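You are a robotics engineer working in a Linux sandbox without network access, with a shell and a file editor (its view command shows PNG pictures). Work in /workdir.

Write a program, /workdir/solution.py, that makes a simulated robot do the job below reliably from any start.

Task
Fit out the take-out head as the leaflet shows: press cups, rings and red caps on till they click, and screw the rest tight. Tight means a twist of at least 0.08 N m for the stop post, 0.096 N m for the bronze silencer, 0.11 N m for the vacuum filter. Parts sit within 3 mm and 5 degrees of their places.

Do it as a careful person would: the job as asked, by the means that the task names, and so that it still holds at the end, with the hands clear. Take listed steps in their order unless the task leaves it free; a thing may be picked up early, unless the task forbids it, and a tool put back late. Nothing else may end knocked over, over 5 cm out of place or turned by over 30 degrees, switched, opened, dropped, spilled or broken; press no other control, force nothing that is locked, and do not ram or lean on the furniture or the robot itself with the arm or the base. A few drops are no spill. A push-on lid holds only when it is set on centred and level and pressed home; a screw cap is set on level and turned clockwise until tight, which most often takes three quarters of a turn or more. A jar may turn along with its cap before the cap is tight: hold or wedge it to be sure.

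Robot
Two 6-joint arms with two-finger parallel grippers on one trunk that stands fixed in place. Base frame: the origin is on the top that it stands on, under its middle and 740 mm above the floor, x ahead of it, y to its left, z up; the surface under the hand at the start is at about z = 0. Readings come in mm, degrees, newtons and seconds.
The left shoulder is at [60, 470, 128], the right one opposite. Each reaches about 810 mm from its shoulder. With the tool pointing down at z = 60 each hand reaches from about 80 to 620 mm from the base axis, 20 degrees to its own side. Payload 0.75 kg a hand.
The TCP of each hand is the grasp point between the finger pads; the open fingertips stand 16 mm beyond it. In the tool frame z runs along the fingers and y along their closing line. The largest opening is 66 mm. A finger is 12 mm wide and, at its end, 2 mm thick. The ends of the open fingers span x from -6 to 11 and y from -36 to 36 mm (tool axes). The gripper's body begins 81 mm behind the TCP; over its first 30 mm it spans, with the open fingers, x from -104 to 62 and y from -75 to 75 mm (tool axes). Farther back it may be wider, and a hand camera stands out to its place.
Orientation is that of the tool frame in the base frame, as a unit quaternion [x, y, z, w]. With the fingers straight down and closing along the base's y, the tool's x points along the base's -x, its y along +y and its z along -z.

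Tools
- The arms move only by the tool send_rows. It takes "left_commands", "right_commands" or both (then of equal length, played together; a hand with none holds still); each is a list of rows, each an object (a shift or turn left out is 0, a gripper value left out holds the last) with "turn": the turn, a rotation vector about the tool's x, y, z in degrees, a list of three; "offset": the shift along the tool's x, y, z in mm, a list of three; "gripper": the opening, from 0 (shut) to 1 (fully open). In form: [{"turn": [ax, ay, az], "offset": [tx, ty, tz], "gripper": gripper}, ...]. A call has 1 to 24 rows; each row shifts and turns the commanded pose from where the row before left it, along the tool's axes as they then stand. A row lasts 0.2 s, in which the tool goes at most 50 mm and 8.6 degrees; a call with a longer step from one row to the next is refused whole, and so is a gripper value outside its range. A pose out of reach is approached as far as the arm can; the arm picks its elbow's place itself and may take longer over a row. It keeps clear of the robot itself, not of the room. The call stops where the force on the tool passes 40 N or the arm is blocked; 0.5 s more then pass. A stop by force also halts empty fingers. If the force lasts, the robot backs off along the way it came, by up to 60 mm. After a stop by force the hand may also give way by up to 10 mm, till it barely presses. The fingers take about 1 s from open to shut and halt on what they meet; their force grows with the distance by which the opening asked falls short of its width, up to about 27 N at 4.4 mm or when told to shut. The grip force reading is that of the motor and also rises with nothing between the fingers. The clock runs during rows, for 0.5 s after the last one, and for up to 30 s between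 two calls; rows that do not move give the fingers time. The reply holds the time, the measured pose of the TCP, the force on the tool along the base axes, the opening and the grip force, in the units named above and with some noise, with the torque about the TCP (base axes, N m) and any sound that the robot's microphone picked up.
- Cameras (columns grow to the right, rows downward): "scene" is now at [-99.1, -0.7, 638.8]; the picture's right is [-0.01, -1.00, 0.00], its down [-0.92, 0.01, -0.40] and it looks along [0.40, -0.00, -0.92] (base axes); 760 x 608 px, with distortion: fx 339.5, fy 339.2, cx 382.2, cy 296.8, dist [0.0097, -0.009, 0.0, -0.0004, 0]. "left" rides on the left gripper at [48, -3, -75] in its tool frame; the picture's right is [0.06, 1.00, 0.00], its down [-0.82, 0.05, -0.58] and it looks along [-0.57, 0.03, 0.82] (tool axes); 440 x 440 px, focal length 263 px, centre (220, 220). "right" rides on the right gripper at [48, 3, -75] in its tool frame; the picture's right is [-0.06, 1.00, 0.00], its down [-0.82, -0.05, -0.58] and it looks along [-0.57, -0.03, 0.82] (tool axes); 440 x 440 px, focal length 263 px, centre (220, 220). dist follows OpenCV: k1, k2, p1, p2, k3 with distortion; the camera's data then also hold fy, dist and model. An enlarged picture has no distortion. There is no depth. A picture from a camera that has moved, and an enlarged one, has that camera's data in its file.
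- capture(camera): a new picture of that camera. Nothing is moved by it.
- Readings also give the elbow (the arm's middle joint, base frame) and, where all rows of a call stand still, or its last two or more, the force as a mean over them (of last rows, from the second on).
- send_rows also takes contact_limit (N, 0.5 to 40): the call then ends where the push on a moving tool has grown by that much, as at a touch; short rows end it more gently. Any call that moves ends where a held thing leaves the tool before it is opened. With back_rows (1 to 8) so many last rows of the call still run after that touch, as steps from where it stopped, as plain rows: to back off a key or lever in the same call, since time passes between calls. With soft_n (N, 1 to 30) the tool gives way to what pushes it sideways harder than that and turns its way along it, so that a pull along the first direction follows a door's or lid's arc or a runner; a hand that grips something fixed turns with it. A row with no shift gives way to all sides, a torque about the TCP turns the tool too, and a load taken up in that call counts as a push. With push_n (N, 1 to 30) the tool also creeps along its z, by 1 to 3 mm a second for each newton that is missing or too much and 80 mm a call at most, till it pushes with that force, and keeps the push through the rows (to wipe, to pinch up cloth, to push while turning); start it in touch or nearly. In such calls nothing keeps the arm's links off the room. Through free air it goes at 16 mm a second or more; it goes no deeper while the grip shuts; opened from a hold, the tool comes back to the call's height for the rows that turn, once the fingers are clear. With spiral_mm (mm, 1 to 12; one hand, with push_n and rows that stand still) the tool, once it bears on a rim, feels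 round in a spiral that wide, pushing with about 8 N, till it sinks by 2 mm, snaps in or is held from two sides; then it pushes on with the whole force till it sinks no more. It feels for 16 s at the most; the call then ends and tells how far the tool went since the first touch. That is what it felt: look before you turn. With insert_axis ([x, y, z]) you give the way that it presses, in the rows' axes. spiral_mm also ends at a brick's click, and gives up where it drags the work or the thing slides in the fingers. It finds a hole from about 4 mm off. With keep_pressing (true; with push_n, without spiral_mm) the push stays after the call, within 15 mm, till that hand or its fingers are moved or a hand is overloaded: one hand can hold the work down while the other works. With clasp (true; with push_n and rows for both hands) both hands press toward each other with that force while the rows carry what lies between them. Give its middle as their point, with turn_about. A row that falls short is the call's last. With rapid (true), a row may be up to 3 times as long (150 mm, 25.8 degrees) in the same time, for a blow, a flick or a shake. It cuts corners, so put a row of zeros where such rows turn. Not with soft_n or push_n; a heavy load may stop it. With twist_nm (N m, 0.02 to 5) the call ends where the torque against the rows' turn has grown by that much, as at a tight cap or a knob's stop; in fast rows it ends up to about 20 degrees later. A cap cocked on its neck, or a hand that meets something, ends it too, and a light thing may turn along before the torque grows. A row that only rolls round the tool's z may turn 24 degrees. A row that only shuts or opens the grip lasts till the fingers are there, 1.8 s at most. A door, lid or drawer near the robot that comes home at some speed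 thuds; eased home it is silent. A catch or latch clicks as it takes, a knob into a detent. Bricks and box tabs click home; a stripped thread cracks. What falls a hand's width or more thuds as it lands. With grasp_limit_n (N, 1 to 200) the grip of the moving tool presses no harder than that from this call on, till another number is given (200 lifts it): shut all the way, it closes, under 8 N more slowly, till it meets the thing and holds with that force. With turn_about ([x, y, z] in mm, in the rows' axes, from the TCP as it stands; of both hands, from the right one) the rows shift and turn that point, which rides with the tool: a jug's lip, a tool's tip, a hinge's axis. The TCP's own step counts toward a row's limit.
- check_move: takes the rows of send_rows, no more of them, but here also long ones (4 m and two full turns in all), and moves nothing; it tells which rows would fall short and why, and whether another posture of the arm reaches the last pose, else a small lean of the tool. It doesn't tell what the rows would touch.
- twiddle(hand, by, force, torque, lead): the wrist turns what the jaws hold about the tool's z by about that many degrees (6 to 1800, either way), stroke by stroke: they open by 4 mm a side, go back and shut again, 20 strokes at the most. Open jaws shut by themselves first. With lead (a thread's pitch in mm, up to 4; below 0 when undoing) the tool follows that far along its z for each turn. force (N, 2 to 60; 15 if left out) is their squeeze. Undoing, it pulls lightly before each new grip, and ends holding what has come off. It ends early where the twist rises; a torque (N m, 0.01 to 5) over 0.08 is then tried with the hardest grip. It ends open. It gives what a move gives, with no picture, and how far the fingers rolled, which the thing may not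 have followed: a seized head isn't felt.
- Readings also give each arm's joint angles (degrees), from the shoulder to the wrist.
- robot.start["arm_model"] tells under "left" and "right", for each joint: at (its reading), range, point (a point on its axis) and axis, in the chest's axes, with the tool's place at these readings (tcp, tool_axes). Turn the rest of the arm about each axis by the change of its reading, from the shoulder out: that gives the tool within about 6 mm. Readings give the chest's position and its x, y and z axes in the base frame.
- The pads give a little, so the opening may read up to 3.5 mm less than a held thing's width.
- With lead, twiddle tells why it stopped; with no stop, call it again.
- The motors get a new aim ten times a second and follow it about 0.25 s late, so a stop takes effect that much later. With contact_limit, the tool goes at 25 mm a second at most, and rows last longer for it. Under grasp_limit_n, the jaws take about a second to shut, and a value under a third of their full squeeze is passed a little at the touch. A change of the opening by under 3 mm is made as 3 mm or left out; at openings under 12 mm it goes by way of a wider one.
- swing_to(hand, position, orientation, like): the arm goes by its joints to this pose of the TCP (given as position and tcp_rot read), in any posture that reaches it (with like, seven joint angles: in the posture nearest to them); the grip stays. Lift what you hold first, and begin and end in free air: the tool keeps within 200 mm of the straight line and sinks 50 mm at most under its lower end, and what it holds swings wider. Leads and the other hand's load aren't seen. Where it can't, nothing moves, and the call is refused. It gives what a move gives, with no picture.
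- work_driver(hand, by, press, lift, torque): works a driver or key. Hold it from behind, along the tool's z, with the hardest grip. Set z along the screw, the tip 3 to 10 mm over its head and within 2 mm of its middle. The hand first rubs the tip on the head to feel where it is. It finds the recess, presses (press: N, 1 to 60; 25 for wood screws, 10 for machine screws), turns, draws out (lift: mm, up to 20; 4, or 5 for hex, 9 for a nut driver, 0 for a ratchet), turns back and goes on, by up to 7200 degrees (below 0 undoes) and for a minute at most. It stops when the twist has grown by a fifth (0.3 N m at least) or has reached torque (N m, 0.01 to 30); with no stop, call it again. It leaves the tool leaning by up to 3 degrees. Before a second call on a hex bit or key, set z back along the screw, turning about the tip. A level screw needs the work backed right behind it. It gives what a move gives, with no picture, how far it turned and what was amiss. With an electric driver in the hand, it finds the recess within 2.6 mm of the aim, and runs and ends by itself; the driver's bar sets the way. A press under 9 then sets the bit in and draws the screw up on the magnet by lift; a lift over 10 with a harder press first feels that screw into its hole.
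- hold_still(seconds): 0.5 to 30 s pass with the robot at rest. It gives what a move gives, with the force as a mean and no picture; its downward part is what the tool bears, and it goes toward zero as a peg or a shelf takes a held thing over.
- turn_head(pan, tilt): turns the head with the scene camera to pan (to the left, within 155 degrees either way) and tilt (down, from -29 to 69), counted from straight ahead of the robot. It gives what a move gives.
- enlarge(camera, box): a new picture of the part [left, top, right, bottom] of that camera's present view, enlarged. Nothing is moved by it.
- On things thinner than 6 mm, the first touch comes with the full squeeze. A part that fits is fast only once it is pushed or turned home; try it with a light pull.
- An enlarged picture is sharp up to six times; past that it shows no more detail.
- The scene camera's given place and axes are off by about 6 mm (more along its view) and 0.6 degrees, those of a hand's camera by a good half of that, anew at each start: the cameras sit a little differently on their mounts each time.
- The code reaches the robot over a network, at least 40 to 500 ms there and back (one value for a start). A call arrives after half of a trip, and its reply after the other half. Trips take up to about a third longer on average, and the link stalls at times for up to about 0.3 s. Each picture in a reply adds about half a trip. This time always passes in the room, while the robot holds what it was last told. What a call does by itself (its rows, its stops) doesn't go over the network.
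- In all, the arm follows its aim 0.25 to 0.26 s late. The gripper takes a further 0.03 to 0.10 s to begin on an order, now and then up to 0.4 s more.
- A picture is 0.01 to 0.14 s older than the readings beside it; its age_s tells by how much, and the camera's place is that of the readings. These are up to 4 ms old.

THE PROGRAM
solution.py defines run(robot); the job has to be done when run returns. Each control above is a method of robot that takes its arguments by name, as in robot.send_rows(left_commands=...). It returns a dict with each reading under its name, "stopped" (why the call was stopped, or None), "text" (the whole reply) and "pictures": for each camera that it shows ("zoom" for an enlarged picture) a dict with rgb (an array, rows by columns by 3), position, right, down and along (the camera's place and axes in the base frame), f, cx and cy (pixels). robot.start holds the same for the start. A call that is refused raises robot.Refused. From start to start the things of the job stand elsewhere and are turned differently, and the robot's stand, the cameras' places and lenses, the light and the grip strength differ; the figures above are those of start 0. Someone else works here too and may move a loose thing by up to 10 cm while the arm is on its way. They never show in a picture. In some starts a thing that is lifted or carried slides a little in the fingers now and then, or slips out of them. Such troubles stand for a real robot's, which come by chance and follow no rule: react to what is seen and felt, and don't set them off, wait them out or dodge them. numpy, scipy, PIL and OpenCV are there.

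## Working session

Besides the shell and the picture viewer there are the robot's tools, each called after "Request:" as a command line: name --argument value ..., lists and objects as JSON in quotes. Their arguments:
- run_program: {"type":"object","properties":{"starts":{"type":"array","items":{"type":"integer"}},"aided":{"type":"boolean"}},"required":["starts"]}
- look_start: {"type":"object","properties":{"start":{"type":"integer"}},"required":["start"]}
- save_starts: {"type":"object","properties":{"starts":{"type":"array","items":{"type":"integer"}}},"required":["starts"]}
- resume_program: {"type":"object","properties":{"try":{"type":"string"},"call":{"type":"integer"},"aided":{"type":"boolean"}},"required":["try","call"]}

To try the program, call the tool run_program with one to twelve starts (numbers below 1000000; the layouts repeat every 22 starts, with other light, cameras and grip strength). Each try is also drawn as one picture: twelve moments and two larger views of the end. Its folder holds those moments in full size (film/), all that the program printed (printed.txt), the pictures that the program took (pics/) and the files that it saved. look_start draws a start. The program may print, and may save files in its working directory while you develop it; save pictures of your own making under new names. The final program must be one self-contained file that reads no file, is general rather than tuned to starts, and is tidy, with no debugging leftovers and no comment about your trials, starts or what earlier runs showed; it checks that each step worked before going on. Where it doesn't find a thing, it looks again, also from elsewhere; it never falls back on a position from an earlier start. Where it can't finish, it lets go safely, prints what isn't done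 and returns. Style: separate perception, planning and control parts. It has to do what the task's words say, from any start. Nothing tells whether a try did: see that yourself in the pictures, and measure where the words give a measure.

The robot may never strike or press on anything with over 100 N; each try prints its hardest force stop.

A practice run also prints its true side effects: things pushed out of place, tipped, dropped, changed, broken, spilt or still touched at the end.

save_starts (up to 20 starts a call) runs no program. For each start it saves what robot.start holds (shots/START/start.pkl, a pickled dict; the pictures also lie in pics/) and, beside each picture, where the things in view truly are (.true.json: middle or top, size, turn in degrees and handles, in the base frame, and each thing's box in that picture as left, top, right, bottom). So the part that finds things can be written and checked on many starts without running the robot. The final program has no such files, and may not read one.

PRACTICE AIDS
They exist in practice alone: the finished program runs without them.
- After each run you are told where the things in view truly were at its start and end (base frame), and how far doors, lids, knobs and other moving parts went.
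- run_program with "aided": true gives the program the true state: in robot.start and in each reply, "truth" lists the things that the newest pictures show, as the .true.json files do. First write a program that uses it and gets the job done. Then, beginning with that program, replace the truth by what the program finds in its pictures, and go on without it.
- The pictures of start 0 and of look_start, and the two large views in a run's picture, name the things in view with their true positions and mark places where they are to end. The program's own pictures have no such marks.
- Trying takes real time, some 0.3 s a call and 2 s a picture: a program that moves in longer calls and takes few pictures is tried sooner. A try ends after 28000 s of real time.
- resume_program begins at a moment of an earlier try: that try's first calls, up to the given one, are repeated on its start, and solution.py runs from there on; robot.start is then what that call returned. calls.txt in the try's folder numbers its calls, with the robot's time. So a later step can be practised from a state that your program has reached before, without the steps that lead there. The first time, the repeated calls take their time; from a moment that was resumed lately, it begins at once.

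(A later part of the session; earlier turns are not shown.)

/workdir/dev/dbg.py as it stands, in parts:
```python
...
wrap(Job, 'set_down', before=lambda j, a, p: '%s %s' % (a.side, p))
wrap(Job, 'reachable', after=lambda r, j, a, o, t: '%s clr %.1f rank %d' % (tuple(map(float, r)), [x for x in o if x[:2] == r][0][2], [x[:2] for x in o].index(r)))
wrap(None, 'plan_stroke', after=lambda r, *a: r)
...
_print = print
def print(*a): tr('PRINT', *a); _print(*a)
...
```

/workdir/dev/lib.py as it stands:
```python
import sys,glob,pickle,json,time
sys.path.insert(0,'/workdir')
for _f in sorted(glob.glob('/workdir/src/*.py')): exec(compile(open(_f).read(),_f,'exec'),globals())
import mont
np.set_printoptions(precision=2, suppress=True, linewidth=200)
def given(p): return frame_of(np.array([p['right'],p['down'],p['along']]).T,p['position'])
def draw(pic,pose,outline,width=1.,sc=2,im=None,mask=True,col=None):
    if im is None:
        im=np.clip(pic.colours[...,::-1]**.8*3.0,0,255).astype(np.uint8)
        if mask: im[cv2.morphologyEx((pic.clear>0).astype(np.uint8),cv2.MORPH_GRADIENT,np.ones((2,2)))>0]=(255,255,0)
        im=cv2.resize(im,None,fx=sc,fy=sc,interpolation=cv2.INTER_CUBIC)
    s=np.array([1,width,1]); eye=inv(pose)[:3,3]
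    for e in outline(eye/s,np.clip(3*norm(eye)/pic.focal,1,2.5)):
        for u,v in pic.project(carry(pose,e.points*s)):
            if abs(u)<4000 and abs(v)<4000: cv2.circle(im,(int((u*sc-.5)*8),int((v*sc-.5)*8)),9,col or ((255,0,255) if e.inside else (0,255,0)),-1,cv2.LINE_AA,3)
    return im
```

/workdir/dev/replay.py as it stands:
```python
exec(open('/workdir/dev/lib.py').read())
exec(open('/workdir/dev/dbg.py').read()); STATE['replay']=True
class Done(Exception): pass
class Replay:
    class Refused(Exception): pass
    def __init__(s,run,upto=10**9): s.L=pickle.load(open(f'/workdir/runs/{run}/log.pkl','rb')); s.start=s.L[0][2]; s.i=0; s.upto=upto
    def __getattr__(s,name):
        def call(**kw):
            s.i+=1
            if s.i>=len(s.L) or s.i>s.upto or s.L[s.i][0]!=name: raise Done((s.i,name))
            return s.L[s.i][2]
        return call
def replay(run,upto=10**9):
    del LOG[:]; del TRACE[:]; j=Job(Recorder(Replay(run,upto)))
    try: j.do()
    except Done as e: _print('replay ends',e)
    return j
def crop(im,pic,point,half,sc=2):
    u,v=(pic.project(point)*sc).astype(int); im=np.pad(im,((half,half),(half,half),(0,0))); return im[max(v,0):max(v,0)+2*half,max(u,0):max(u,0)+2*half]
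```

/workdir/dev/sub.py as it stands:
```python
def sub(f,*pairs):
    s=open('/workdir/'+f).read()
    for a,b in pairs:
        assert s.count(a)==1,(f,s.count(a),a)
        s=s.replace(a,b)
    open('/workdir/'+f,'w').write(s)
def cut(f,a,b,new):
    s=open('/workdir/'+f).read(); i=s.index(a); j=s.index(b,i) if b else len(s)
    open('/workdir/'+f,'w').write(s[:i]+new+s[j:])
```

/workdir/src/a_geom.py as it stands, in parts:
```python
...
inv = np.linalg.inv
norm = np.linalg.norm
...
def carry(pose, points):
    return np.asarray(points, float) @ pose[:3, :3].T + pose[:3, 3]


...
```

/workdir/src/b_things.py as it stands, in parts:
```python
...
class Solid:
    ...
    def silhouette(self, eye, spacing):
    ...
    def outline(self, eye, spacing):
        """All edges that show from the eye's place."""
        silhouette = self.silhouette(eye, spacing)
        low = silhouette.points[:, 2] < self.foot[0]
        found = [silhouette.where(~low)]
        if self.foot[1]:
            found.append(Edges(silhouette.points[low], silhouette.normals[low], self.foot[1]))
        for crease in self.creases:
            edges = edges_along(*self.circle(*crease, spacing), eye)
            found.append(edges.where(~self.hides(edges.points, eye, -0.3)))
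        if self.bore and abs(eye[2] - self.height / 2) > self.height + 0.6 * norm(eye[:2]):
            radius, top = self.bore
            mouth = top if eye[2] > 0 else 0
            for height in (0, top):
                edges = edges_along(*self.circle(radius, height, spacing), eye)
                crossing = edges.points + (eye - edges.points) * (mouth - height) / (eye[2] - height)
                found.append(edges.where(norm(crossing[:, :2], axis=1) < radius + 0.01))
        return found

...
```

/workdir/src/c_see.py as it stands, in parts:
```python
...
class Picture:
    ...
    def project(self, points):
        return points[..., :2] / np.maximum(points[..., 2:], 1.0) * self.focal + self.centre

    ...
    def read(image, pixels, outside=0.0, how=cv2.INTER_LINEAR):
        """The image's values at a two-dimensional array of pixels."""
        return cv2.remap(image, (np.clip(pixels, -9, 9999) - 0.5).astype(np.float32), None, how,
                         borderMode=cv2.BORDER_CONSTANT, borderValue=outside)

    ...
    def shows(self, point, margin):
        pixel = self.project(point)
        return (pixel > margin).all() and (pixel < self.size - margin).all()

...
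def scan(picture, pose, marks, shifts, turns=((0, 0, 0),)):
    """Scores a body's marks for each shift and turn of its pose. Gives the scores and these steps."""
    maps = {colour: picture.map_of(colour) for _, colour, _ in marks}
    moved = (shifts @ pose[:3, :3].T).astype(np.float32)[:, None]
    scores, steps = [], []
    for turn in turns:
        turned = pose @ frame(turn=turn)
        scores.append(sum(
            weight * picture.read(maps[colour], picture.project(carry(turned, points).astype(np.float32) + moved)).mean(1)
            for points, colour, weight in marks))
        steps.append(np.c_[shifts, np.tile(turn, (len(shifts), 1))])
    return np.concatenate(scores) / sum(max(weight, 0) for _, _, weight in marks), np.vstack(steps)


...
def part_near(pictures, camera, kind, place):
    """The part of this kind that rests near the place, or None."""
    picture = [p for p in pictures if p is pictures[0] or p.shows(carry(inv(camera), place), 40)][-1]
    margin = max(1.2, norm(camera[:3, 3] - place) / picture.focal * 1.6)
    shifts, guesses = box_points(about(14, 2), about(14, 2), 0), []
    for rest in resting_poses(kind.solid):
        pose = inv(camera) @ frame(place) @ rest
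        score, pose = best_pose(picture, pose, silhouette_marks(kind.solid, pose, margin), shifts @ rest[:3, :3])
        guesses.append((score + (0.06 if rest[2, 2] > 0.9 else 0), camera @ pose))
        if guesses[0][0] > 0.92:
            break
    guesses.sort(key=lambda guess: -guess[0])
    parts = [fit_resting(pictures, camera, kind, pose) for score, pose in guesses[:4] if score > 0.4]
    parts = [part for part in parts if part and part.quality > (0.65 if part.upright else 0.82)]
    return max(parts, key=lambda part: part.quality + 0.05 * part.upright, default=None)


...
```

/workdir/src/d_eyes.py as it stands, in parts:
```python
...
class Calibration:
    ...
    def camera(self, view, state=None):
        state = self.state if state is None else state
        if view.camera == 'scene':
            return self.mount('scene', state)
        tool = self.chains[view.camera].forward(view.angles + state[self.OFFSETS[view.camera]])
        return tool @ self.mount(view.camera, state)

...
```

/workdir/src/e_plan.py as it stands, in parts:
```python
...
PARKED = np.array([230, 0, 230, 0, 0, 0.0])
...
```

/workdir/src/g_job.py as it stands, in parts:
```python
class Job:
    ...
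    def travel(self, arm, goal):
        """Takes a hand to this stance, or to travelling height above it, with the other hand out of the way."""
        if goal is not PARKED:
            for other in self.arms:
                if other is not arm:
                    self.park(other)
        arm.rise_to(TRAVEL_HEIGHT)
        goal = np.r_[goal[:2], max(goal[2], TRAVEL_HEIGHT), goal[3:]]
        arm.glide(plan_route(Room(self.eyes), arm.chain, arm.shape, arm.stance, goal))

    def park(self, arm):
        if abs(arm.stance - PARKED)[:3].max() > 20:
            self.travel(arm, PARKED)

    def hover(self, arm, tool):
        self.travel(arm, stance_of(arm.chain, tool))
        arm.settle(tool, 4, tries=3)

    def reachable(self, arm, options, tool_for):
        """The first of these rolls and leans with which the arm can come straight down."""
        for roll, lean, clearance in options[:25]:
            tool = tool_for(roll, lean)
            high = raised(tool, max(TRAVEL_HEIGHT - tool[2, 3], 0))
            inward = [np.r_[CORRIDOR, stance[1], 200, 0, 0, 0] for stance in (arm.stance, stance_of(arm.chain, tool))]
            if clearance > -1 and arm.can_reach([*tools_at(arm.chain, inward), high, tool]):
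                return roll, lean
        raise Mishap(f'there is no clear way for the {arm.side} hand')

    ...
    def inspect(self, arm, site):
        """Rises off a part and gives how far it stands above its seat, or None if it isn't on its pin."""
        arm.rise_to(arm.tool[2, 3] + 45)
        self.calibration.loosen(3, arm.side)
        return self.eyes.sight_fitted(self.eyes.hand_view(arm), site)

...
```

```bash
cd /workdir && cat > dev/b1.py <<'E'
import pickle
L=pickle.load(open('/workdir/runs/019_start2/log.pkl','rb'))
for i in range(72,80):
    n,kw,r=L[i]; print(i,n,str(kw)[:600]); print('   ',r['text'][:700])
E
python3 dev/b1.py
```

```text
72 send_rows {'left_commands': [{'gripper': 0.48484848484848486}]}
    t: 118.5
left_position: [268.3, 2.8, 22.7]
left_tcp_rot: [-0.094, 0.995, -0.006, -0.013]
left_force: [0.2, -1.7, 0.9]
left_mean force: [0.57, -2.13, 1.92]
left_ft_torque: [0.32, 0.07, -0.01]
left_grip_width: 32.1
left_grip_force: 0.1
left_joint angles: [65.3, 37.7, 0.0, 73.0, 1.8, 69.2, 75.4]
left_elbow: [155.9, 260.0, 329.0]
right_position: [297.2, -466.2, 236.6]
right_tcp_rot: [0.022, 1.0, 0.0, 0.022]
right_force: [-1.0, 0.8, -0.3]
right_mean force: [-1.36, -0.07, -0.22]
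right_ft_torque: [0.01, -0.05, -0.02]
right_grip_width: 65.9
right_grip_force: 0.2
right_joint angles: [0.9, -24.7, 0.0, 112.6, 0.0, 89.6, 3.4]
right_elbow: [-10.9, -471.0, 424.9]
left joints allow a turn about the tool's 
73 send_rows {'left_commands': [{'offset': [-0.86731309235455, -6.45082976518826, -20.86143557128343], 'turn': [2.2063846595756633, -0.5459195706119329, 0.09364732388012402]}, {'offset': [-0.41323955835315473, 2.290071860183609, 1.4811712838425422], 'turn': [-0.4604326444814414, -0.10253144623006064, 0.16894342481242008]}, {'offset': [0.11175118787951988, -0.003047647643882101, -3.003547586387178], 'turn': [0.0011140699995596944, 0.005243471775866682, 0.014394606894263326]}, {'offset': [0.14902779657046494, -0.0038724378869829934, -4.0046053213849575], 'turn': [0.001453547557029342, 0.006880781978875959, 0
    t: 121.4
left_position: [268.3, 3.9, 136.8]
left_tcp_rot: [-0.088, 0.996, -0.005, -0.012]
left_force: [0.4, -0.2, -7.4]
left_ft_torque: [-0.24, -0.03, -0.03]
left_grip_width: 32.1
left_grip_force: 0.0
left_joint angles: [65.3, 32.2, 0.0, 60.4, 1.6, 87.3, 75.3]
left_elbow: [147.9, 278.9, 350.2]
right_position: [297.2, -466.2, 236.5]
right_tcp_rot: [0.022, 1.0, 0.0, 0.022]
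right_force: [-1.1, 0.9, -0.6]
right_ft_torque: [0.0, 0.01, 0.01]
right_grip_width: 65.9
right_grip_force: 0.0
right_joint angles: [0.9, -24.7, 0.0, 112.6, 0.0, 89.6, 3.4]
right_elbow: [-11.3, -471.1, 426.1]
left joints allow a turn about the tool's z of: [250.0, -100.0]
chest position: [-0.0, 0.1, 128.3]
chest axes: [[1.0, 
74 send_rows {'right_commands': [{'gripper': 0.5454545454545454}]}
    t: 122.6
left_position: [268.3, 3.8, 139.3]
left_tcp_rot: [-0.088, 0.996, -0.005, -0.012]
left_force: [-1.1, -1.0, -7.3]
left_mean force: [-0.16, 0.72, -7.08]
left_ft_torque: [-0.3, 0.03, 0.02]
left_grip_width: 32.1
left_grip_force: 0.1
left_joint angles: [65.3, 32.2, 0.0, 60.0, 1.6, 87.7, 75.3]
left_elbow: [147.9, 278.9, 350.2]
right_position: [297.2, -466.2, 236.5]
right_tcp_rot: [0.022, 1.0, 0.0, 0.022]
right_force: [-1.1, -0.2, 0.3]
right_mean force: [-1.58, -0.13, 0.43]
right_ft_torque: [0.02, 0.08, -0.01]
right_grip_width: 35.9
right_grip_force: 0.0
right_joint angles: [0.9, -24.7, 0.0, 112.6, 0.0, 89.6, 3.4]
right_elbow: [-11.3, -471.1, 426.1]
right joints allow a turn about the tool'
75 check_move {'right_commands': [{'offset': [-17.442881586060253, 1.7680043925338964, 34.85606249877884], 'turn': [1.7106761913011987, 0.056505810553541945, -0.7237403987223289]}, {'offset': [80.42761643106996, 112.04678764133581, -5.71596731360421], 'turn': [-1.11771937777857, -0.8610790211164012, -32.6063172501426]}, {'offset': [7.275532651788975, 137.79587678444847, -3.8883613121710425], 'turn': [-1.1177193777785701, -0.8610790211164012, -32.606317250142595]}, {'offset': [-259.97389831685894, 21.687677231710552, 72.8533413498554], 'turn': [0.010776871497673078, -0.0003202409271293587, 45.02082460122044]
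    right hand would fall short: row 4, 5 (row 4: the arm would meet the other arm; short by 128.0 mm and 21.0 degrees; no clear posture reaches the last pose from here; it does with the tool turned by [28.0, 10.0, 2.0] degrees about the base axes)
76 check_move {'right_commands': [{'offset': [-17.442881586060253, 1.7680043925338964, 34.85606249877884], 'turn': [1.7106761913011987, 0.056505810553541945, -0.7237403987223289]}, {'offset': [80.47563503079459, 112.06584973076713, -5.718116752442711], 'turn': [-1.1181157804408597, -0.8613844054765409, -32.617881182242584]}, {'offset': [7.277827491163755, 137.83934018501037, -3.889587774164937], 'turn': [-1.1181157804408601, -0.8613844054765418, -32.617881182242584]}, {'offset': [-260.13231508332274, 21.697865979788844, 72.85702974752859], 'turn': [0.010762695909874156, 9.17834010298122e-05, 30.044506895445
    right hand would fall short: row 4, 5 (row 4: the arm would meet the other arm; short by 131.0 mm and 15.0 degrees; no clear posture reaches the last pose from here; it does with the tool turned by [25.0, 17.0, 2.0] degrees about the base axes)
77 check_move {'right_commands': [{'offset': [-17.442881586060253, 1.7680043925338964, 34.85606249877884], 'turn': [1.7106761913011987, 0.056505810553541945, -0.7237403987223289]}, {'offset': [80.39072223505474, 112.0321263681655, -5.71431542902846], 'turn': [-1.1174147658749785, -0.8608443513724386, -32.59743105510674]}, {'offset': [7.273769002266228, 137.76247392124407, -3.887418741141744], 'turn': [-1.1174147658749785, -0.8608443513724388, -32.59743105510674]}, {'offset': [-129.88405307506997, 10.836942852931628, 36.42396581880422], 'turn': [0.0053267905152207485, -0.0003822062898672834, 30.0010743989685
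    right hand would fall short: row 5, 6 (row 5: the arm would meet the other arm; short by 83.0 mm and 18.0 degrees; no clear posture reaches the last pose from here; it does with the tool turned by [20.0, 23.0, 1.0] degrees about the base axes)
78 check_move {'right_commands': [{'offset': [-17.442881586060253, 1.7680043925338964, 34.85606249877884], 'turn': [1.7106761913011987, 0.056505810553541945, -0.7237403987223289]}, {'offset': [80.36746819199209, 112.02287869323322, -5.713274082557319], 'turn': [-1.1172227526791707, -0.86069642646548, -32.591829610490514]}, {'offset': [7.272657189447564, 137.7414166017328, -3.8868245400038006], 'turn': [-1.1172227526791703, -0.86069642646548, -32.5918296104905]}, {'offset': [-129.76445699834915, 10.828714848927603, 36.42058386618274], 'turn': [0.005188957703714159, -0.0006180945563377836, 37.49487828402057]}
    right hand would fall short: row 5, 6 (row 5: the arm would meet the other arm; short by 71.0 mm and 20.0 degrees; no clear posture reaches the last pose from here; it does with the tool turned by [25.0, 17.0, 2.0] degrees about the base axes)
79 check_move {'right_commands': [{'offset': [-17.442881586060253, 1.7680043925338964, 34.85606249877884], 'turn': [1.7106761913011987, 0.056505810553541945, -0.7237403987223289]}, {'offset': [80.81586902294015, 112.20027040566191, -5.733329539125776], 'turn': [-1.1209226586470997, -0.8635467943469559, -32.69976395469586]}, {'offset': [7.294068461884827, 138.14693810287991, -3.898267655418067], 'turn': [-1.1209226586471004, -0.8635467943469566, -32.69976395469587]}, {'offset': [-129.5147166227646, 10.806156177294355, 36.40749223901486], 'turn': [0.002830665023991001, 0.001447703435205911, -52.40022477912088
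    right hand would fall short: row 5, 6 (row 5: the arm would meet the other arm; short by 70.0 mm and 27.0 degrees; no clear posture reaches the last pose from here; it does with the tool turned by [8.0, -12.0, 0.0] degrees about the base axes)
```

```bash
cd /workdir && cat > dev/p.py <<'E'
exec(open('/workdir/dev/sub.py').read())
sub('src/g_job.py',
('''        if goal is not PARKED:
            for other in self.arms:
                if other is not arm:
                    self.park(other)
        arm.rise_to''','''        if goal is not PARKED:
            self.make_room_for(arm)
        arm.rise_to'''),
('''    def hover(self''','''    def make_room_for(self, arm):
        for other in self.arms:
            if other is not arm:
                self.park(other)

    def hover(self'''),
('''        for roll, lean, clearance in options[:25]:''','''        self.make_room_for(arm)
        for roll, lean, clearance in options[:25]:'''))
sub('src/c_see.py',
('''    picture = [p for p in pictures if p is pictures[0] or p.shows(carry(inv(camera), place), 40)][-1]
''','''    picture = [p for p in pictures if p is pictures[0] or p.shows(carry(inv(camera), place), 40)][-1]
    if norm(camera[:3, 3] - place) < 2 * kind.solid.height:
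        return None
'''))
E
python3 dev/p.py; cat > dev/b2.py <<'E'
exec(open('/workdir/dev/replay.py').read())
L=pickle.load(open('/workdir/runs/019_start2/log.pkl','rb'))
print(len(L), L[-1][0])
p=L[-1][2]['pictures']; 
for k,v in p.items():
    cv2.imwrite('/workdir/v/a.png',v['rgb'][...,::-1]); _print(k,v['position'],v['along'])
E
python3 dev/b2.py
```

```text
111 capture
left [227.5  18.7 159.2] [ 0.53 -0.17 -0.83]
```

View /workdir/v/a.png

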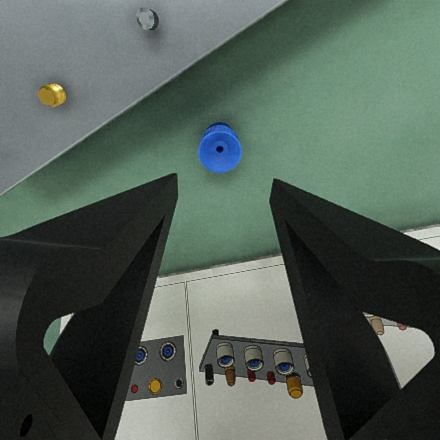

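```bash
cd /workdir && cat > dev/b2.py <<'E'
exec(open('/workdir/dev/replay.py').read())
import inspect
_m=Job.make_room_for
def m(self,arm):
    if inspect.stack()[1].function!='reachable': _m(self,arm)
Job.make_room_for=m
_s=silhouette_marks
def silhouette_marks(solid,pose,margin):
    r=_s(solid,pose,margin)
    if not r: _print('empty',solid.radius,solid.height,inv(pose)[:3,3],[ (len(e.points),e.inside) for e in solid.outline(inv(pose)[:3,3],2.5)])
    return r
try: j=replay('019_start2')
except ValueError as e: _print(e)
E
time python3 dev/b2.py
```

```text
there is no clear way for the right hand; looking again
empty 19.5 36.0 [  1.46  17.44 -85.4 ] [(0, <function pale at 0x7f3d78c3e840>), (35, None), (27, None)]
zero-dimensional arrays cannot be concatenated
real	0m9.286s
user	0m9.382s
sys	0m0.208s
```

```bash
cd /workdir && cat > dev/p.py <<'E'
exec(open('/workdir/dev/sub.py').read())
sub('src/c_see.py',
('''    if norm(camera[:3, 3] - place) < 2 * kind.solid.height:
        return None
''',''),
('''        scores.append(sum(
            weight * picture.read(maps[colour], picture.project(carry(turned, points).astype(np.float32) + moved)).mean(1)
            for points, colour, weight in marks))
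''','''        scores.append(np.zeros(len(shifts)))
        for points, colour, weight in marks:
            pixels = picture.project(carry(turned, points).astype(np.float32) + moved)
            scores[-1] += weight * picture.read(maps[colour], pixels).mean(1)
'''),
('sum(max(weight, 0) for _, _, weight in marks), np.vstack','max(sum(max(weight, 0) for _, _, weight in marks), 1), np.vstack'))
sub('src/b_things.py',
("low = silhouette.points[:, 2] < self.foot[0]","low = (silhouette.points[:, 2] < self.foot[0]) & (eye[2] > 0 or self.foot[1] is not None)"))
E
python3 dev/p.py; cat > b.sh <<'E'
cd /workdir && cat src/*.py dev/dbg.py "$@" > solution.py && python3 -c "import ast;ast.parse(open('solution.py').read())"
E
chmod +x b.sh; ./b.sh
```

```text
(no output)
```

Request:
run_program --starts '[2]' --aided true

```text
start 2: the program ran to its end; ended at 1199 s after 791 calls; force stops 0; side effects: none; picture: runs/020_start2/film.png
truly, at the start (base frame, mm): take-out head plate middle [171.0, 8.0, 25.0], turned -78.0 degrees; suction cup middle [202.0, 422.0, 13.0], turned -80.0 degrees; centring ring middle [126.0, -229.0, 18.0], turned -57.0 degrees; suction cup middle [210.0, 319.0, 13.0], turned -64.0 degrees; centring ring middle [51.0, -339.0, 18.0], turned -58.0 degrees; suction cup middle [220.0, 266.0, 13.0], turned -90.0 degrees; centring ring middle [249.0, -194.0, 18.0], turned -116.0 degrees; suction cup middle [300.0, 90.0, 13.0], turned -115.0 degrees; centring ring middle [244.0, -270.0, 18.0], turned -102.0 degrees; blanking cap middle [135.0, 289.0, 10.0], turned -109.0 degrees; stop post middle [70.0, 197.0, 21.0], turned -116.0 degrees; blanking cap middle [230.0, 187.0, 10.0], turned -123.0 degrees; stop post middle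 [101.0, 246.0, 21.0], turned -97.0 degrees; bronze silencer middle [62.0, -264.0, 19.0], turned -96.0 degrees; vacuum filter middle [75.0, 319.0, 20.0], turned -96.0 degrees; insulating tape middle [580.0, -520.0, 10.0], turned -90.0 degrees
truly, at the end (base frame, mm): take-out head plate middle [174.0, 2.0, 25.0], turned -79.0 degrees; suction cup middle [127.0, 97.0, 52.0], turned -142.0 degrees; centring ring middle [153.0, -36.0, 50.0], turned -55.0 degrees; suction cup middle [140.0, 30.0, 52.0], turned -99.0 degrees; centring ring middle [127.0, 97.0, 50.0], turned 167.0 degrees; suction cup middle [153.0, -36.0, 52.0], turned -117.0 degrees; centring ring middle [165.0, -103.0, 50.0], turned -98.0 degrees; suction cup middle [165.0, -103.0, 52.0], turned -9.0 degrees; centring ring middle [140.0, 30.0, 50.0], turned -70.0 degrees; blanking cap middle [205.0, 31.0, 42.0], turned -86.0 degrees; stop post middle [232.0, -113.0, 53.0], turned 2.0 degrees; blanking cap middle [213.0, -13.0, 42.0], turned -139.0 degrees; stop post middle [101.0, 246.0, 21.0], turned -97.0 degrees; bronze silencer middle [223.0, -62.0, 51.0], turned 19.0 degrees; vacuum filter middle [196.0, 78.0, 52.0], turned 38.0 degrees; insulating tape middle [580.0, -520.0, 10.0], turned -90.0 degrees
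the right arm was stopped: out of reach; looking again
the bronze silencer is not where it was; looking again
the bronze silencer is not home; looking again
the stop post is not where it was; looking again
the stop post is not where it was; looking again
the stop post is not where it was; looking again
the stop post is not where it was; looking again
the stop post is not where it was; looking again
Not done: bronze silencer, stop post
cpu 32 s
```

```bash
cd /workdir; grep -v "plan_route\|^      [a-z]* q\|reachable" runs/020_start2/trace.txt | cut -c1-170 | sed -n 18,200p
```

```text
   #39 settle miss [1.03 0.1  0.18] drift [ 0.11  0.15 -0.34 -0.8   0.    0.34]
   #41 sight_plate right True sup 0.98 len 337 w 1.00 step [ 1.97  0.15 -0.39 -0.22 -0.32  0.1 ] plate [171.12   9.5   12.31] [-1.56  0.78 -0.93  1.65  2.1  -5.33]
   #44 settle miss [ 0.1  -1.52 -1.01] drift [ 0.29 -0.17  0.15 -1.38 -0.33  1.06]
   #46 sight_plate right True sup 0.94 len 355 w 1.00 step [ 0.37  1.27  2.75 -0.21 -0.33 -0.14] plate [167.62   7.7   11.93] [-1.12  0.08  0.15  1.62  1.63 -4.51]
   #50 sight_plate scene True sup 1.00 len 438 w 1.00 step [ 0.62  0.03 -0.19 -0.01 -0.44 -0.03] plate [168.69   7.33  11.97] 
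   #50 survey plate [168.69   7.33  11.97] leaflet [368.  40.  -4.]
#51 fit =========== suction cup (-28, -102) t=83
#51 pick left cup q1.00 [298.6  89.1  12.8]
   #54 settle miss [-0.27 -1.22  1.23] drift [-0.02 -0.23 -0.36 -0.36 -0.06  0.24]
   #55 sight_around cup q0.98 [296.9  89.3  12.5] moved [-1.72  0.21 -0.3 ] n=14
   #56 settle miss [ 0.11 -0.15  1.07] drift [-0.02 -0.44 -0.24 -0.38 -0.21  0.08]
   #57 sight_again cup q0.98 [296.7  88.8  11.6] sup 0.98 len 94 w 1.00 step [-0.24 -0.54 -0.87 -0.01  0.11 -0.  ]
   #59 pick w 12.2 held [ 0.71 -0.   20.15]
#60 set_down left [264.   0.   0.]
   #62 settle miss [ 0.58  0.22 -1.35] drift [-0.2  -0.12 -0.53 -0.07  0.07  0.11]
   #63 sight_held foot [ 0.37 -0.08 20.56] pivot -0.3 sup 0.77 len 75 w 0.70 step [ 0.33 -0.08 -0.41 -1.2   0.32  0.  ]
   #64 settle miss [ 1.14  0.77 -1.15] drift [-0.24 -0.02 -0.48 -0.4   0.02 -0.09]
   #65 bear {'sink': 2.5} [1.41 0.56 1.56] F [0.3, 1.0, 4.2] w 12.2
   #66 bear {'sink': 2.5} [ 1.4   0.37 -0.04] F [0.2, -0.2, 4.1] w 12.2
   #67 bear {'sink': np.float64(1.9603607909881724)} [ 1.58 -0.12 -1.14] F [1.4, 0.5, 5.9] w 12.2
   #68 bear {'sink': np.float64(0.8555656572496808)} [ 1.58 -0.12 -1.14] F [0.6, -1.1, 7.0] w 12.2
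   #69 bear {'ease': True} [ 1.67 -0.11 -1.16] F [2.0, -3.7, 2.7] w 12.2
#72 pick right cup q1.00 [264.    0.   12.5]
   #76 settle miss [1.98 1.31 1.03] drift [-0.14  0.2  -0.69 -0.62  0.11  0.18]
   #77 sight_around cup q0.98 [267.1   0.4  13.6] moved [3.13 0.39 1.14] n=14
   #80 settle miss [-0.09 -0.14 -0.63] drift [-0.16  0.09 -0.4  -0.82 -0.08  0.26]
   #81 sight_again cup q0.98 [267.4   0.3  13.3] sup 1.00 len 91 w 1.00 step [ 0.28 -0.04 -0.34  0.02 -0.09  0.  ]
   #83 pick w 11.9 held [ 0.73  0.   18.7 ]
   #86 settle miss [-0.26 -1.07 -1.8 ] drift [ 0.01  0.27 -0.27 -1.18  0.01  0.38]
   #88 sight_held foot [-0.02 -0.36 19.87] pivot -1.4 sup 0.90 len 86 w 0.70 step [ 0.74 -0.36 -1.18  1.    1.45 -0.  ]
   #88 sight_plate right True sup 0.95 len 104 w 1.00 step [-1.28  0.71  0.32  0.06  0.07 -0.01] plate [167.41   7.62  11.94] [-1.12  0.09  0.16  1.61  1.63 -4.5 ]
   #89 settle miss [0.15 0.33 0.22] drift [-0.02  0.25 -0.29 -1.13 -0.05  0.48]
   #90 sight_held foot [ 0.25 -0.61 18.94] pivot 0.1 sup 0.91 len 85 w 0.99 step [-0.29 -0.23  0.93 -0.99 -1.51  0.  ]
   #91 bear {'sink': 2.5} [ 0.33 -0.4  11.75] F [0.6, 2.8, 4.4] w 17.6
   #92 bear {'sink': 2.5} [ 0.24 -0.51  9.76] F [-0.2, 2.4, 5.5] w 17.6
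   #93 bear {'sink': 2.5} [0.67 0.17 8.64] F [0.4, 3.4, 6.1] w 17.6
   #94 bear {'sink': 2.5} [ 0.98 -0.04  6.64] F [-0.3, 1.6, 5.2] w 17.6
   #95 bear {'sink': 2.5} [0.79 0.05 4.56] F [-0.1, 2.5, 4.5] w 17.6
   #96 bear {'sink': 2.5} [1.01 0.14 2.45] F [1.5, 3.3, 5.3] w 17.6
   #97 bear {'sink': 2.5} [1.02 0.23 1.35] F [-0.4, 2.1, 8.6] w 17.6
   #98 bear {'sink': np.float64(1.8481042045611247)} [1.02 0.33 1.25] F [0.1, 1.1, 11.0] w 17.6
   #99 bear {'sink': 1, 'force': np.int64(2)} [1.13 0.43 1.15] F [0.8, 1.2, 11.9] w 17.6
      >> #100 None ['heard: snap']
   #100 bear {'sink': 1, 'force': np.int64(4)} [0.93 0.32 0.45] F [-0.1, 1.3, 11.5] w 17.6
   #101 bear {'ease': True} [0.94 0.31 0.53] F [0.3, 3.7, 0.0] w 17.6
   #105 sight_plate right True sup 0.97 len 194 w 1.00 step [-0.14 -0.11  0.55  0.01  0.1  -0.04] plate [167.39   7.47  11.92] [-1.11  0.11  0.19  1.59  1.61 -4.48]
   #105 sight_fitted gap 0.5499304874507516 sup 1.00 len 80 w 1.00 step [-0.06 -0.13  0.55  0.14 -0.18 -0.  ]
#106 fit =========== suction cup (-28, -34) t=164
#106 pick left cup q1.00 [219.8 265.6  12.6]
   #111 settle miss [-1.09  0.17  0.01] drift [-0.05 -0.51  0.01 -0.43 -0.49  0.24]
   #112 sight_around cup q0.96 [219.  265.8  13.4] moved [-0.78  0.24  0.73] n=13
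   #115 settle miss [-0.17 -0.03  0.37] drift [-0.09 -0.18 -0.34 -0.33 -0.39  0.08]
   #116 sight_again cup q0.96 [219.1 265.4  12.6] sup 1.00 len 96 w 1.00 step [ 0.04 -0.42 -0.74 -0.03  0.1   0.  ]
   #118 pick w 12.4 held [-0.21 -0.   21.12]
   #121 settle miss [-0.2   1.16 -1.1 ] drift [ 0.03 -0.16 -0.16 -0.65 -0.27  0.37]
   #123 sight_held foot [-0.54  0.3  20.05] pivot 0.1 sup 0.82 len 80 w 0.70 step [ 0.33  0.3   1.06  0.15 -0.09 -0.  ]
   #123 sight_plate left True sup 0.96 len 172 w 1.00 step [-1.04  0.32 -0.09 -0.35  0.31 -0.02] plate [166.22   8.26  12.  ] [ 1.32  0.55  0.13 -2.11 -0.67 -0.45]
   #126 settle miss [-0.1  -0.14  0.79] drift [-0.08 -0.14 -0.18 -0.55 -0.29  0.23]
   #127 sight_held foot [-0.39  0.13 19.38] pivot 0.2 sup 0.94 len 93 w 1.00 step [-0.15 -0.17  0.67 -0.07 -0.13  0.  ]
   #128 bear {'sink': 2.5} [ 0.91  0.47 11.11] F [-0.2, 0.8, 2.7] w 17.8
   #129 bear {'sink': 2.5} [ 1.    0.18 10.11] F [0.1, -2.6, 6.7] w 17.8
   #130 bear {'sink': 2.5} [ 0.78 -0.21  9.11] F [-0.2, -3.9, 7.3] w 17.8
   #131 bear {'sink': 2.5} [ 0.47 -0.3   8.61] F [-0.2, -2.6, 7.2] w 17.8
   #132 bear {'sink': 2.5} [ 0.37 -0.5   8.41] F [-1.9, -2.8, 8.9] w 17.8
   #133 bear {'sink': 1, 'force': np.int64(2)} [-0.55 -0.24  4.49] F [-2.4, 6.1, 3.5] w 17.8
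   #134 bear {'sink': 1, 'force': np.int64(4)} [-0.48 -0.61  0.99] F [1.2, -10.4, 14.9] w 17.8
      >> #135 None ['heard: snap']
   #135 bear {'sink': 1, 'force': np.int64(6)} [-0.7  -0.69 -0.2 ] F [0.4, -11.7, 21.6] w 17.8
   #136 bear {'ease': True} [-0.5 -0.6 -0.2] F [-3.3, 12.9, -5.6] w 17.6
   #140 sight_plate left True sup 0.99 len 266 w 1.00 step [ 0.14 -0.03  0.21 -0.    0.01  0.01] plate [166.37   8.28  12.02] [ 1.32  0.57  0.14 -2.11 -0.67 -0.45]
   #140 sight_fitted gap 0.5385033649811533 sup 1.00 len 84 w 1.00 step [-0.04  0.17  0.54 -0.13  0.05 -0.  ]
#141 fit =========== suction cup (-28, 34) t=215
#141 pick left cup q0.97 [209.6 317.9  13.5]
   #145 settle miss [ 0.01 -1.    0.14] drift [-0.06 -0.14 -0.21 -0.35 -0.44  0.29]
   #146 sight_around cup q1.00 [209.6 318.8  13.3] moved [ 0.06  0.86 -0.16] n=12
   #149 settle miss [0.05 0.24 0.37] drift [-0.05 -0.08 -0.33 -0.24 -0.54  0.38]
   #150 sight_again cup q1.00 [209.5 318.2  12.6] sup 1.00 len 97 w 1.00 step [-0.16 -0.58 -0.73  0.04  0.09 -0.  ]
   #152 pick w 12.2 held [ 0.21 -0.   21.2 ]
   #155 settle miss [ 0.7   2.1  -1.09] drift [ 0.01 -0.17  0.02 -0.69 -0.47  0.5 ]
   #157 sight_held foot [ 0.07  0.72 21.5 ] pivot 0.0 sup 0.81 len 78 w 0.70 step [ 0.14  0.72 -0.29  1.94 -0.01 -0.  ]
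   #157 sight_plate left True sup 0.98 len 328 w 1.00 step [ 0.21 -0.38  0.   -0.01  0.22 -0.17] plate [166.94   8.11  11.86] [ 1.35  0.57  0.14 -2.17 -0.66 -0.43]
   #162 settle miss [-0.27  0.02 -0.07] drift [-0.13 -0.06 -0.11 -0.81 -0.34  0.33]
   #163 sight_held foot [ 0.1   0.44 21.16] pivot 0.0 sup 0.95 len 91 w 1.00 step [-0.03 -0.26  0.35 -0.92 -0.03 -0.  ]
   #164 bear {'sink': 2.5} [0.16 0.55 9.25] F [-2.0, 4.8, 2.3] w 18.1
   #165 bear {'sink': 2.5} [-0.17 -0.15  8.75] F [0.3, -1.3, 6.3] w 18.1
   #166 bear {'sink': 2.5} [-0.38 -0.43  8.24] F [-0.9, 1.6, 6.7] w 18.1
   #167 bear {'sink': 2.5} [-0.42 -0.6   4.85] F [0.2, -4.9, 5.5] w 18.1
   #168 bear {'sink': 2.5} [-0.25 -0.6   3.67] F [-0.4, -1.3, 6.2] w 18.1
   #169 bear {'sink': 2.5} [-0.47 -0.67  1.86] F [-0.5, -2.4, 5.6] w 18.1
   #170 bear {'sink': np.float64(2.355180483446972)} [-0.48 -0.67  1.27] F [-0.1, -2.5, 8.3] w 18.1
   #171 bear {'sink': np.float64(1.7675415324552972)} [-0.38 -0.67  1.17] F [-0.5, -2.8, 10.8] w 18.1
   #172 bear {'sink': 1, 'force': np.int64(2)} [-0.38 -0.77  1.07] F [-2.3, 5.0, 8.3] w 18.1
   #173 bear {'sink': 1, 'force': np.int64(4)} [-0.48 -0.77  1.07] F [-1.8, 0.0, 13.9] w 18.1
   #174 bear {'sink': 1, 'force': np.int64(6)} [-0.48 -0.67  0.97] F [-1.1, 2.4, 14.6] w 18.1
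      >> #175 None ['heard: snap']
   #175 bear {'sink': 1, 'force': np.int64(8)} [-0.49 -0.67 -0.12] F [-1.8, 3.1, 18.5] w 18.1
   #176 bear {'ease': True} [-0.39 -0.57 -0.02] F [-3.0, 6.9, -2.7] w 17.8
   #180 sight_plate left True sup 1.00 len 459 w 1.00 step [-0.06 -0.04  0.06 -0.01 -0.07  0.07] plate [166.74   8.06  11.93] [ 1.34  0.57  0.14 -2.15 -0.66 -0.43]
   #180 sight_fitted gap 0.5392023227765037 sup 1.00 len 81 w 1.00 step [ 0.02  0.2   0.54 -0.1  -0.09 -0.  ]
#181 fit =========== suction cup (-28, 102) t=269
#181 pick left cup q1.00 [202.4 421.2  12.5]
   #185 settle miss [ 0.63 -2.77 -0.53] drift [-0.49 -0.16  0.06  0.27 -1.03 -0.55]
   #186 sight_around cup q0.98 [202.1 422.9  13.8] moved [-0.29  1.67  1.27] n=11
   #189 settle miss [ 0.08 -0.28 -0.54] drift [-0.51  0.38 -0.23  0.37 -1.16 -0.54]
   #190 sight_again cup q0.98 [202.2 422.   12.9] sup 1.00 len 97 w 1.00 step [ 0.01 -0.85 -0.94  0.11  0.14  0.  ]
   #192 pick w 12.2 held [ 0.03 -0.   20.44]
   #197 settle miss [ 0.22 -0.69  0.71] drift [-0.29 -0.1   0.04 -0.66 -0.41 -0.01]
   #199 sight_held foot [ 0.17  0.21 21.13] pivot -2.0 sup 0.81 len 81 w 0.70 step [-0.14  0.21 -0.69  0.14  2.01  0.  ]
   #199 sight_plate left True sup 0.98 len 420 w 1.00 step [ 0.18 -0.33 -0.    0.08  0.03 -0.11] plate [167.06   7.5   11.82] [ 1.34  0.57  0.15 -2.15 -0.7  -0.43]
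   #206 settle miss [-0.25  0.07  1.1 ] drift [-0.44 -0.15  0.05 -0.6  -0.42  0.02]
   #207 sight_held foot [ 0.19  0.16 20.55] pivot -0.2 sup 0.93 len 90 w 1.00 step [-0.05 -0.05  0.58  0.04 -1.79 -0.  ]
   #209 settle miss [ 0.07 -0.31  0.25] drift [-0.32  0.02 -0.25 -0.85 -0.05  0.29]
   #210 sight_held foot [ 0.2   0.15 20.53] pivot -0.2 sup 0.96 len 93 w 1.00 step [-0.01 -0.01  0.02 -0.   -0.02  0.  ]
   #211 bear {'sink': 2.5} [-0.19 -0.08 10.19] F [0.5, -2.1, 5.3] w 18.1
   #212 bear {'sink': 2.5} [-0.23 -0.65  8.28] F [0.4, -1.9, 5.8] w 18.1
   #213 bear {'sink': 2.5} [-0.25 -0.12  6.08] F [-0.3, -2.5, 7.1] w 18.1
   #214 bear {'sink': 2.5} [-0.48 -0.1   3.99] F [-0.6, -2.5, 6.4] w 18.1
   #215 bear {'sink': 2.5} [-0.31 -0.18  1.59] F [-1.0, -1.7, 6.9] w 18.1
   #216 bear {'sink': np.float64(2.0887605962881253)} [-0.32 -0.38  1.39] F [-0.4, -2.6, 13.0] w 18.1
      >> #217 None ['heard: snap']
   #217 bear {'sink': 1, 'force': np.int64(2)} [-0.65 -0.15  0.19] F [-1.2, -0.7, 10.8] w 17.8
   #218 bear {'ease': True} [-0.53  0.06  0.28] F [-1.2, 2.5, -0.2] w 17.8
   #222 sight_plate left True sup 0.96 len 522 w 1.00 step [ 0.45  0.44  0.29 -0.02  0.01  0.04] plate [167.4    8.09  11.86] [ 1.34  0.59  0.17 -2.15 -0.71 -0.43]
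   #222 sight_fitted gap 0.5828859720953972 sup 1.00 len 84 w 1.00 step [-0.01  0.23  0.58 -0.17 -0.04  0.  ]
#223 fit =========== centring ring (-28, -102) t=332
#223 pick right ring q1.00 [ 246.7 -195.5   17.9]
   #228 settle miss [-0.12  0.6   1.44] drift [-0.19 -0.22 -0.01 -0.66 -0.56  0.31]
   #229 sight_around ring q1.00 [ 244.3 -195.    18.8] moved [-2.32  0.55  0.84] n=10
   #232 settle miss [ 0.15  0.11 -0.35] drift [-0.21 -0.07 -0.2  -1.01 -0.33  0.65]
   #233 sight_again ring q1.00 [ 244.3 -194.9   18.6] sup 0.99 len 135 w 1.00 step [ 0.05  0.16 -0.16  0.21 -0.26 -0.  ]
   #235 pick w 37.5 held [ 0.76  0.   32.01]
   #238 settle miss [-1.84 -1.22 -2.1 ] drift [ 0.01  0.06  0.05 -1.02 -0.23  0.67]
   #240 sight_held foot [-0.53 -0.58 32.33] pivot 1.1 sup 0.96 len 130 w 1.00 step [ 1.29 -0.58 -0.32  0.28 -1.08 -0.  ]
   #240 sight_plate right True sup 0.98 len 195 w 1.00 step [-0.73 -0.54  0.17 -0.13  0.24  0.  ] plate [167.21   8.12  11.89] [-1.06  0.11  0.21  1.54  1.52 -4.45]
   #245 settle miss [ 0.05  0.02 -0.07] drift [-0.02  0.    0.09 -0.98 -0.35  0.5 ]
   #246 sight_held foot [-0.62 -0.6  32.45] pivot 1.1 sup 0.93 len 127 w 1.00 step [ 0.09 -0.03 -0.12 -0.09 -0.05  0.  ]
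   #247 bear {'sink': 2.5} [ 0.91 -0.75 30.37] F [1.3, 3.6, 4.9] w 37.5
   #248 bear {'sink': 2.5} [ 0.85 -0.28 27.16] F [0.9, 1.4, 4.2] w 37.5
   #249 bear {'sink': 2.5} [ 0.96 -0.29 24.68] F [1.0, 2.8, 4.7] w 37.5
   #250 bear {'sink': 2.5} [ 1.16 -0.51 22.38] F [-0.2, 2.6, 4.1] w 37.5
   #251 bear {'sink': 2.5} [ 1.09 -0.84 19.27] F [-0.2, 1.6, 4.6] w 37.5
   #252 bear {'sink': 2.5} [ 1.32  0.04 16.87] F [-0.2, 2.3, 4.7] w 37.5
   #253 bear {'sink': 2.5} [ 1.12 -0.16 14.29] F [-0.5, 2.5, 6.0] w 37.5
   #254 bear {'sink': 2.5} [ 1.14 -0.59 10.9 ] F [0.6, 2.9, 4.9] w 37.5
   #255 bear {'sink': 2.5} [ 1.38 -0.02  7.78] F [0.8, 2.1, 5.5] w 37.5
   #256 bear {'sink': 2.5} [ 1.29 -0.24  4.89] F [0.4, 2.4, 5.0] w 37.5
   #257 bear {'sink': 2.5} [1.42 0.25 3.87] F [0.7, 3.2, 4.5] w 37.5
   #258 bear {'sink': 2.5} [1.52 0.34 1.11] F [0.2, 2.7, 5.2] w 37.5
   #259 bear {'sink': np.float64(1.6092044092443984)} [1.63 0.54 0.99] F [1.1, 3.9, 11.4] w 37.5
   #260 bear {'sink': 1, 'force': np.int64(2)} [1.63 0.74 0.89] F [-0.9, 1.1, 11.1] w 37.5
   #261 bear {'sink': 1, 'force': np.int64(4)} [1.56 0.92 0.56] F [0.7, 4.9, 16.2] w 37.5
      >> #262 None ['heard: snap']
   #262 bear {'sink': 1, 'force': np.int64(6)} [ 1.14  0.64 -0.21] F [-1.5, -0.5, 13.7] w 37.5
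   #263 bear {'ease': True} [ 1.26  0.62 -0.22] F [-1.5, 1.8, 0.5] w 37.5
   #267 sight_plate right True sup 0.98 len 477 w 1.00 step [ 0.   -0.54  0.54 -0.02  0.12  0.04] plate [167.54   7.76  11.95] [-1.04  0.14  0.24  1.49  1.44 -4.43]
   #267 sight_fitted gap 0.2477779679887533 sup 1.00 len 135 w 1.00 step [ 0.01 -0.09  0.25 -0.02 -0.19 -0.  ]
#268 fit =========== centring ring (-28, -34) t=392
#268 pick right ring q1.00 [ 123.  -230.1   18. ]
   #272 settle miss [ 0.41 -0.41 -1.27] drift [ 0.2  -0.04  0.41 -1.46 -0.8   1.05]
   #273 sight_around ring q1.00 [ 120.9 -229.1   18.4] moved [-2.04  0.97  0.41] n=9
   #276 settle miss [0.26 0.15 0.87] drift [-0.39  0.24  0.11 -1.25 -0.61  0.51]
   #277 sight_again ring q1.00 [ 120.8 -229.1   18.3] sup 1.00 len 137 w 1.00 step [-0.14  0.1  -0.12  0.32 -0.13  0.  ]
   #279 pick w 37.0 held [ 1.19  0.   32.66]
   #284 settle miss [-0.73  0.3   0.23] drift [ 0.02  0.01  0.35 -1.07 -0.33  0.56]
   #286 sight_held foot [ 0.01 -0.45 32.91] pivot 1.3 sup 0.99 len 136 w 1.00 step [ 1.18 -0.45 -0.25  0.21 -1.25  0.  ]
   #286 sight_plate right True sup 0.98 len 340 w 1.00 step [-0.23  0.09 -0.36  0.05  0.15  0.01] plate [167.65   7.76  11.95] [-1.02  0.1   0.25  1.42  1.44 -4.42]
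   #289 settle miss [-0.25  0.11  0.69] drift [ 0.02 -0.11  0.44 -1.17 -0.47  0.6 ]
   #290 sight_held foot [-0.05 -0.48 32.99] pivot 1.3 sup 0.99 len 136 w 1.00 step [ 0.06 -0.03 -0.08 -0.07 -0.01 -0.  ]
   #291 bear {'sink': 2.5} [ 1.2  -0.39 30.12] F [-1.1, -3.1, 2.2] w 37.0
   #292 bear {'sink': 2.5} [ 1.21 -0.01 27.32] F [0.4, 2.8, 3.9] w 37.0
   #293 bear {'sink': 2.5} [ 1.33  0.27 24.03] F [0.1, 2.6, 4.8] w 37.0
   #294 bear {'sink': 2.5} [ 1.34  0.05 21.23] F [1.1, 3.0, 4.8] w 37.0
   #295 bear {'sink': 2.5} [ 1.65  0.23 17.94] F [0.6, 3.4, 5.0] w 37.0
   #296 bear {'sink': 2.5} [ 1.45 -0.29 15.54] F [-0.2, 0.9, 4.2] w 37.0
   #297 bear {'sink': 2.5} [ 1.67 -0.   13.04] F [-0.1, 2.5, 3.9] w 37.0
   #298 bear {'sink': 2.5} [ 1.68  0.28 10.35] F [0.6, 2.9, 5.4] w 37.0
   #299 bear {'sink': 2.5} [1.49 0.07 8.05] F [-0.1, 2.1, 3.9] w 37.0
   #300 bear {'sink': 2.5} [ 1.59 -0.45  5.65] F [0.1, 2.5, 5.1] w 37.0
   #301 bear {'sink': 2.5} [1.61 0.25 4.24] F [0.4, 3.9, 6.3] w 37.0
   #302 bear {'sink': 2.5} [1.23 0.74 2.84] F [1.6, 3.8, 4.4] w 37.0
   #303 bear {'sink': 2.5} [1.25 0.73 1.32] F [0.5, 4.9, 4.2] w 37.0
   #304 bear {'sink': np.float64(1.8244650729260172)} [1.25 0.73 0.83] F [0.1, -0.1, 5.5] w 37.0
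   #305 bear {'sink': 1, 'force': np.int64(2)} [1.15 0.43 0.93] F [0.2, 3.5, 9.8] w 37.0
```

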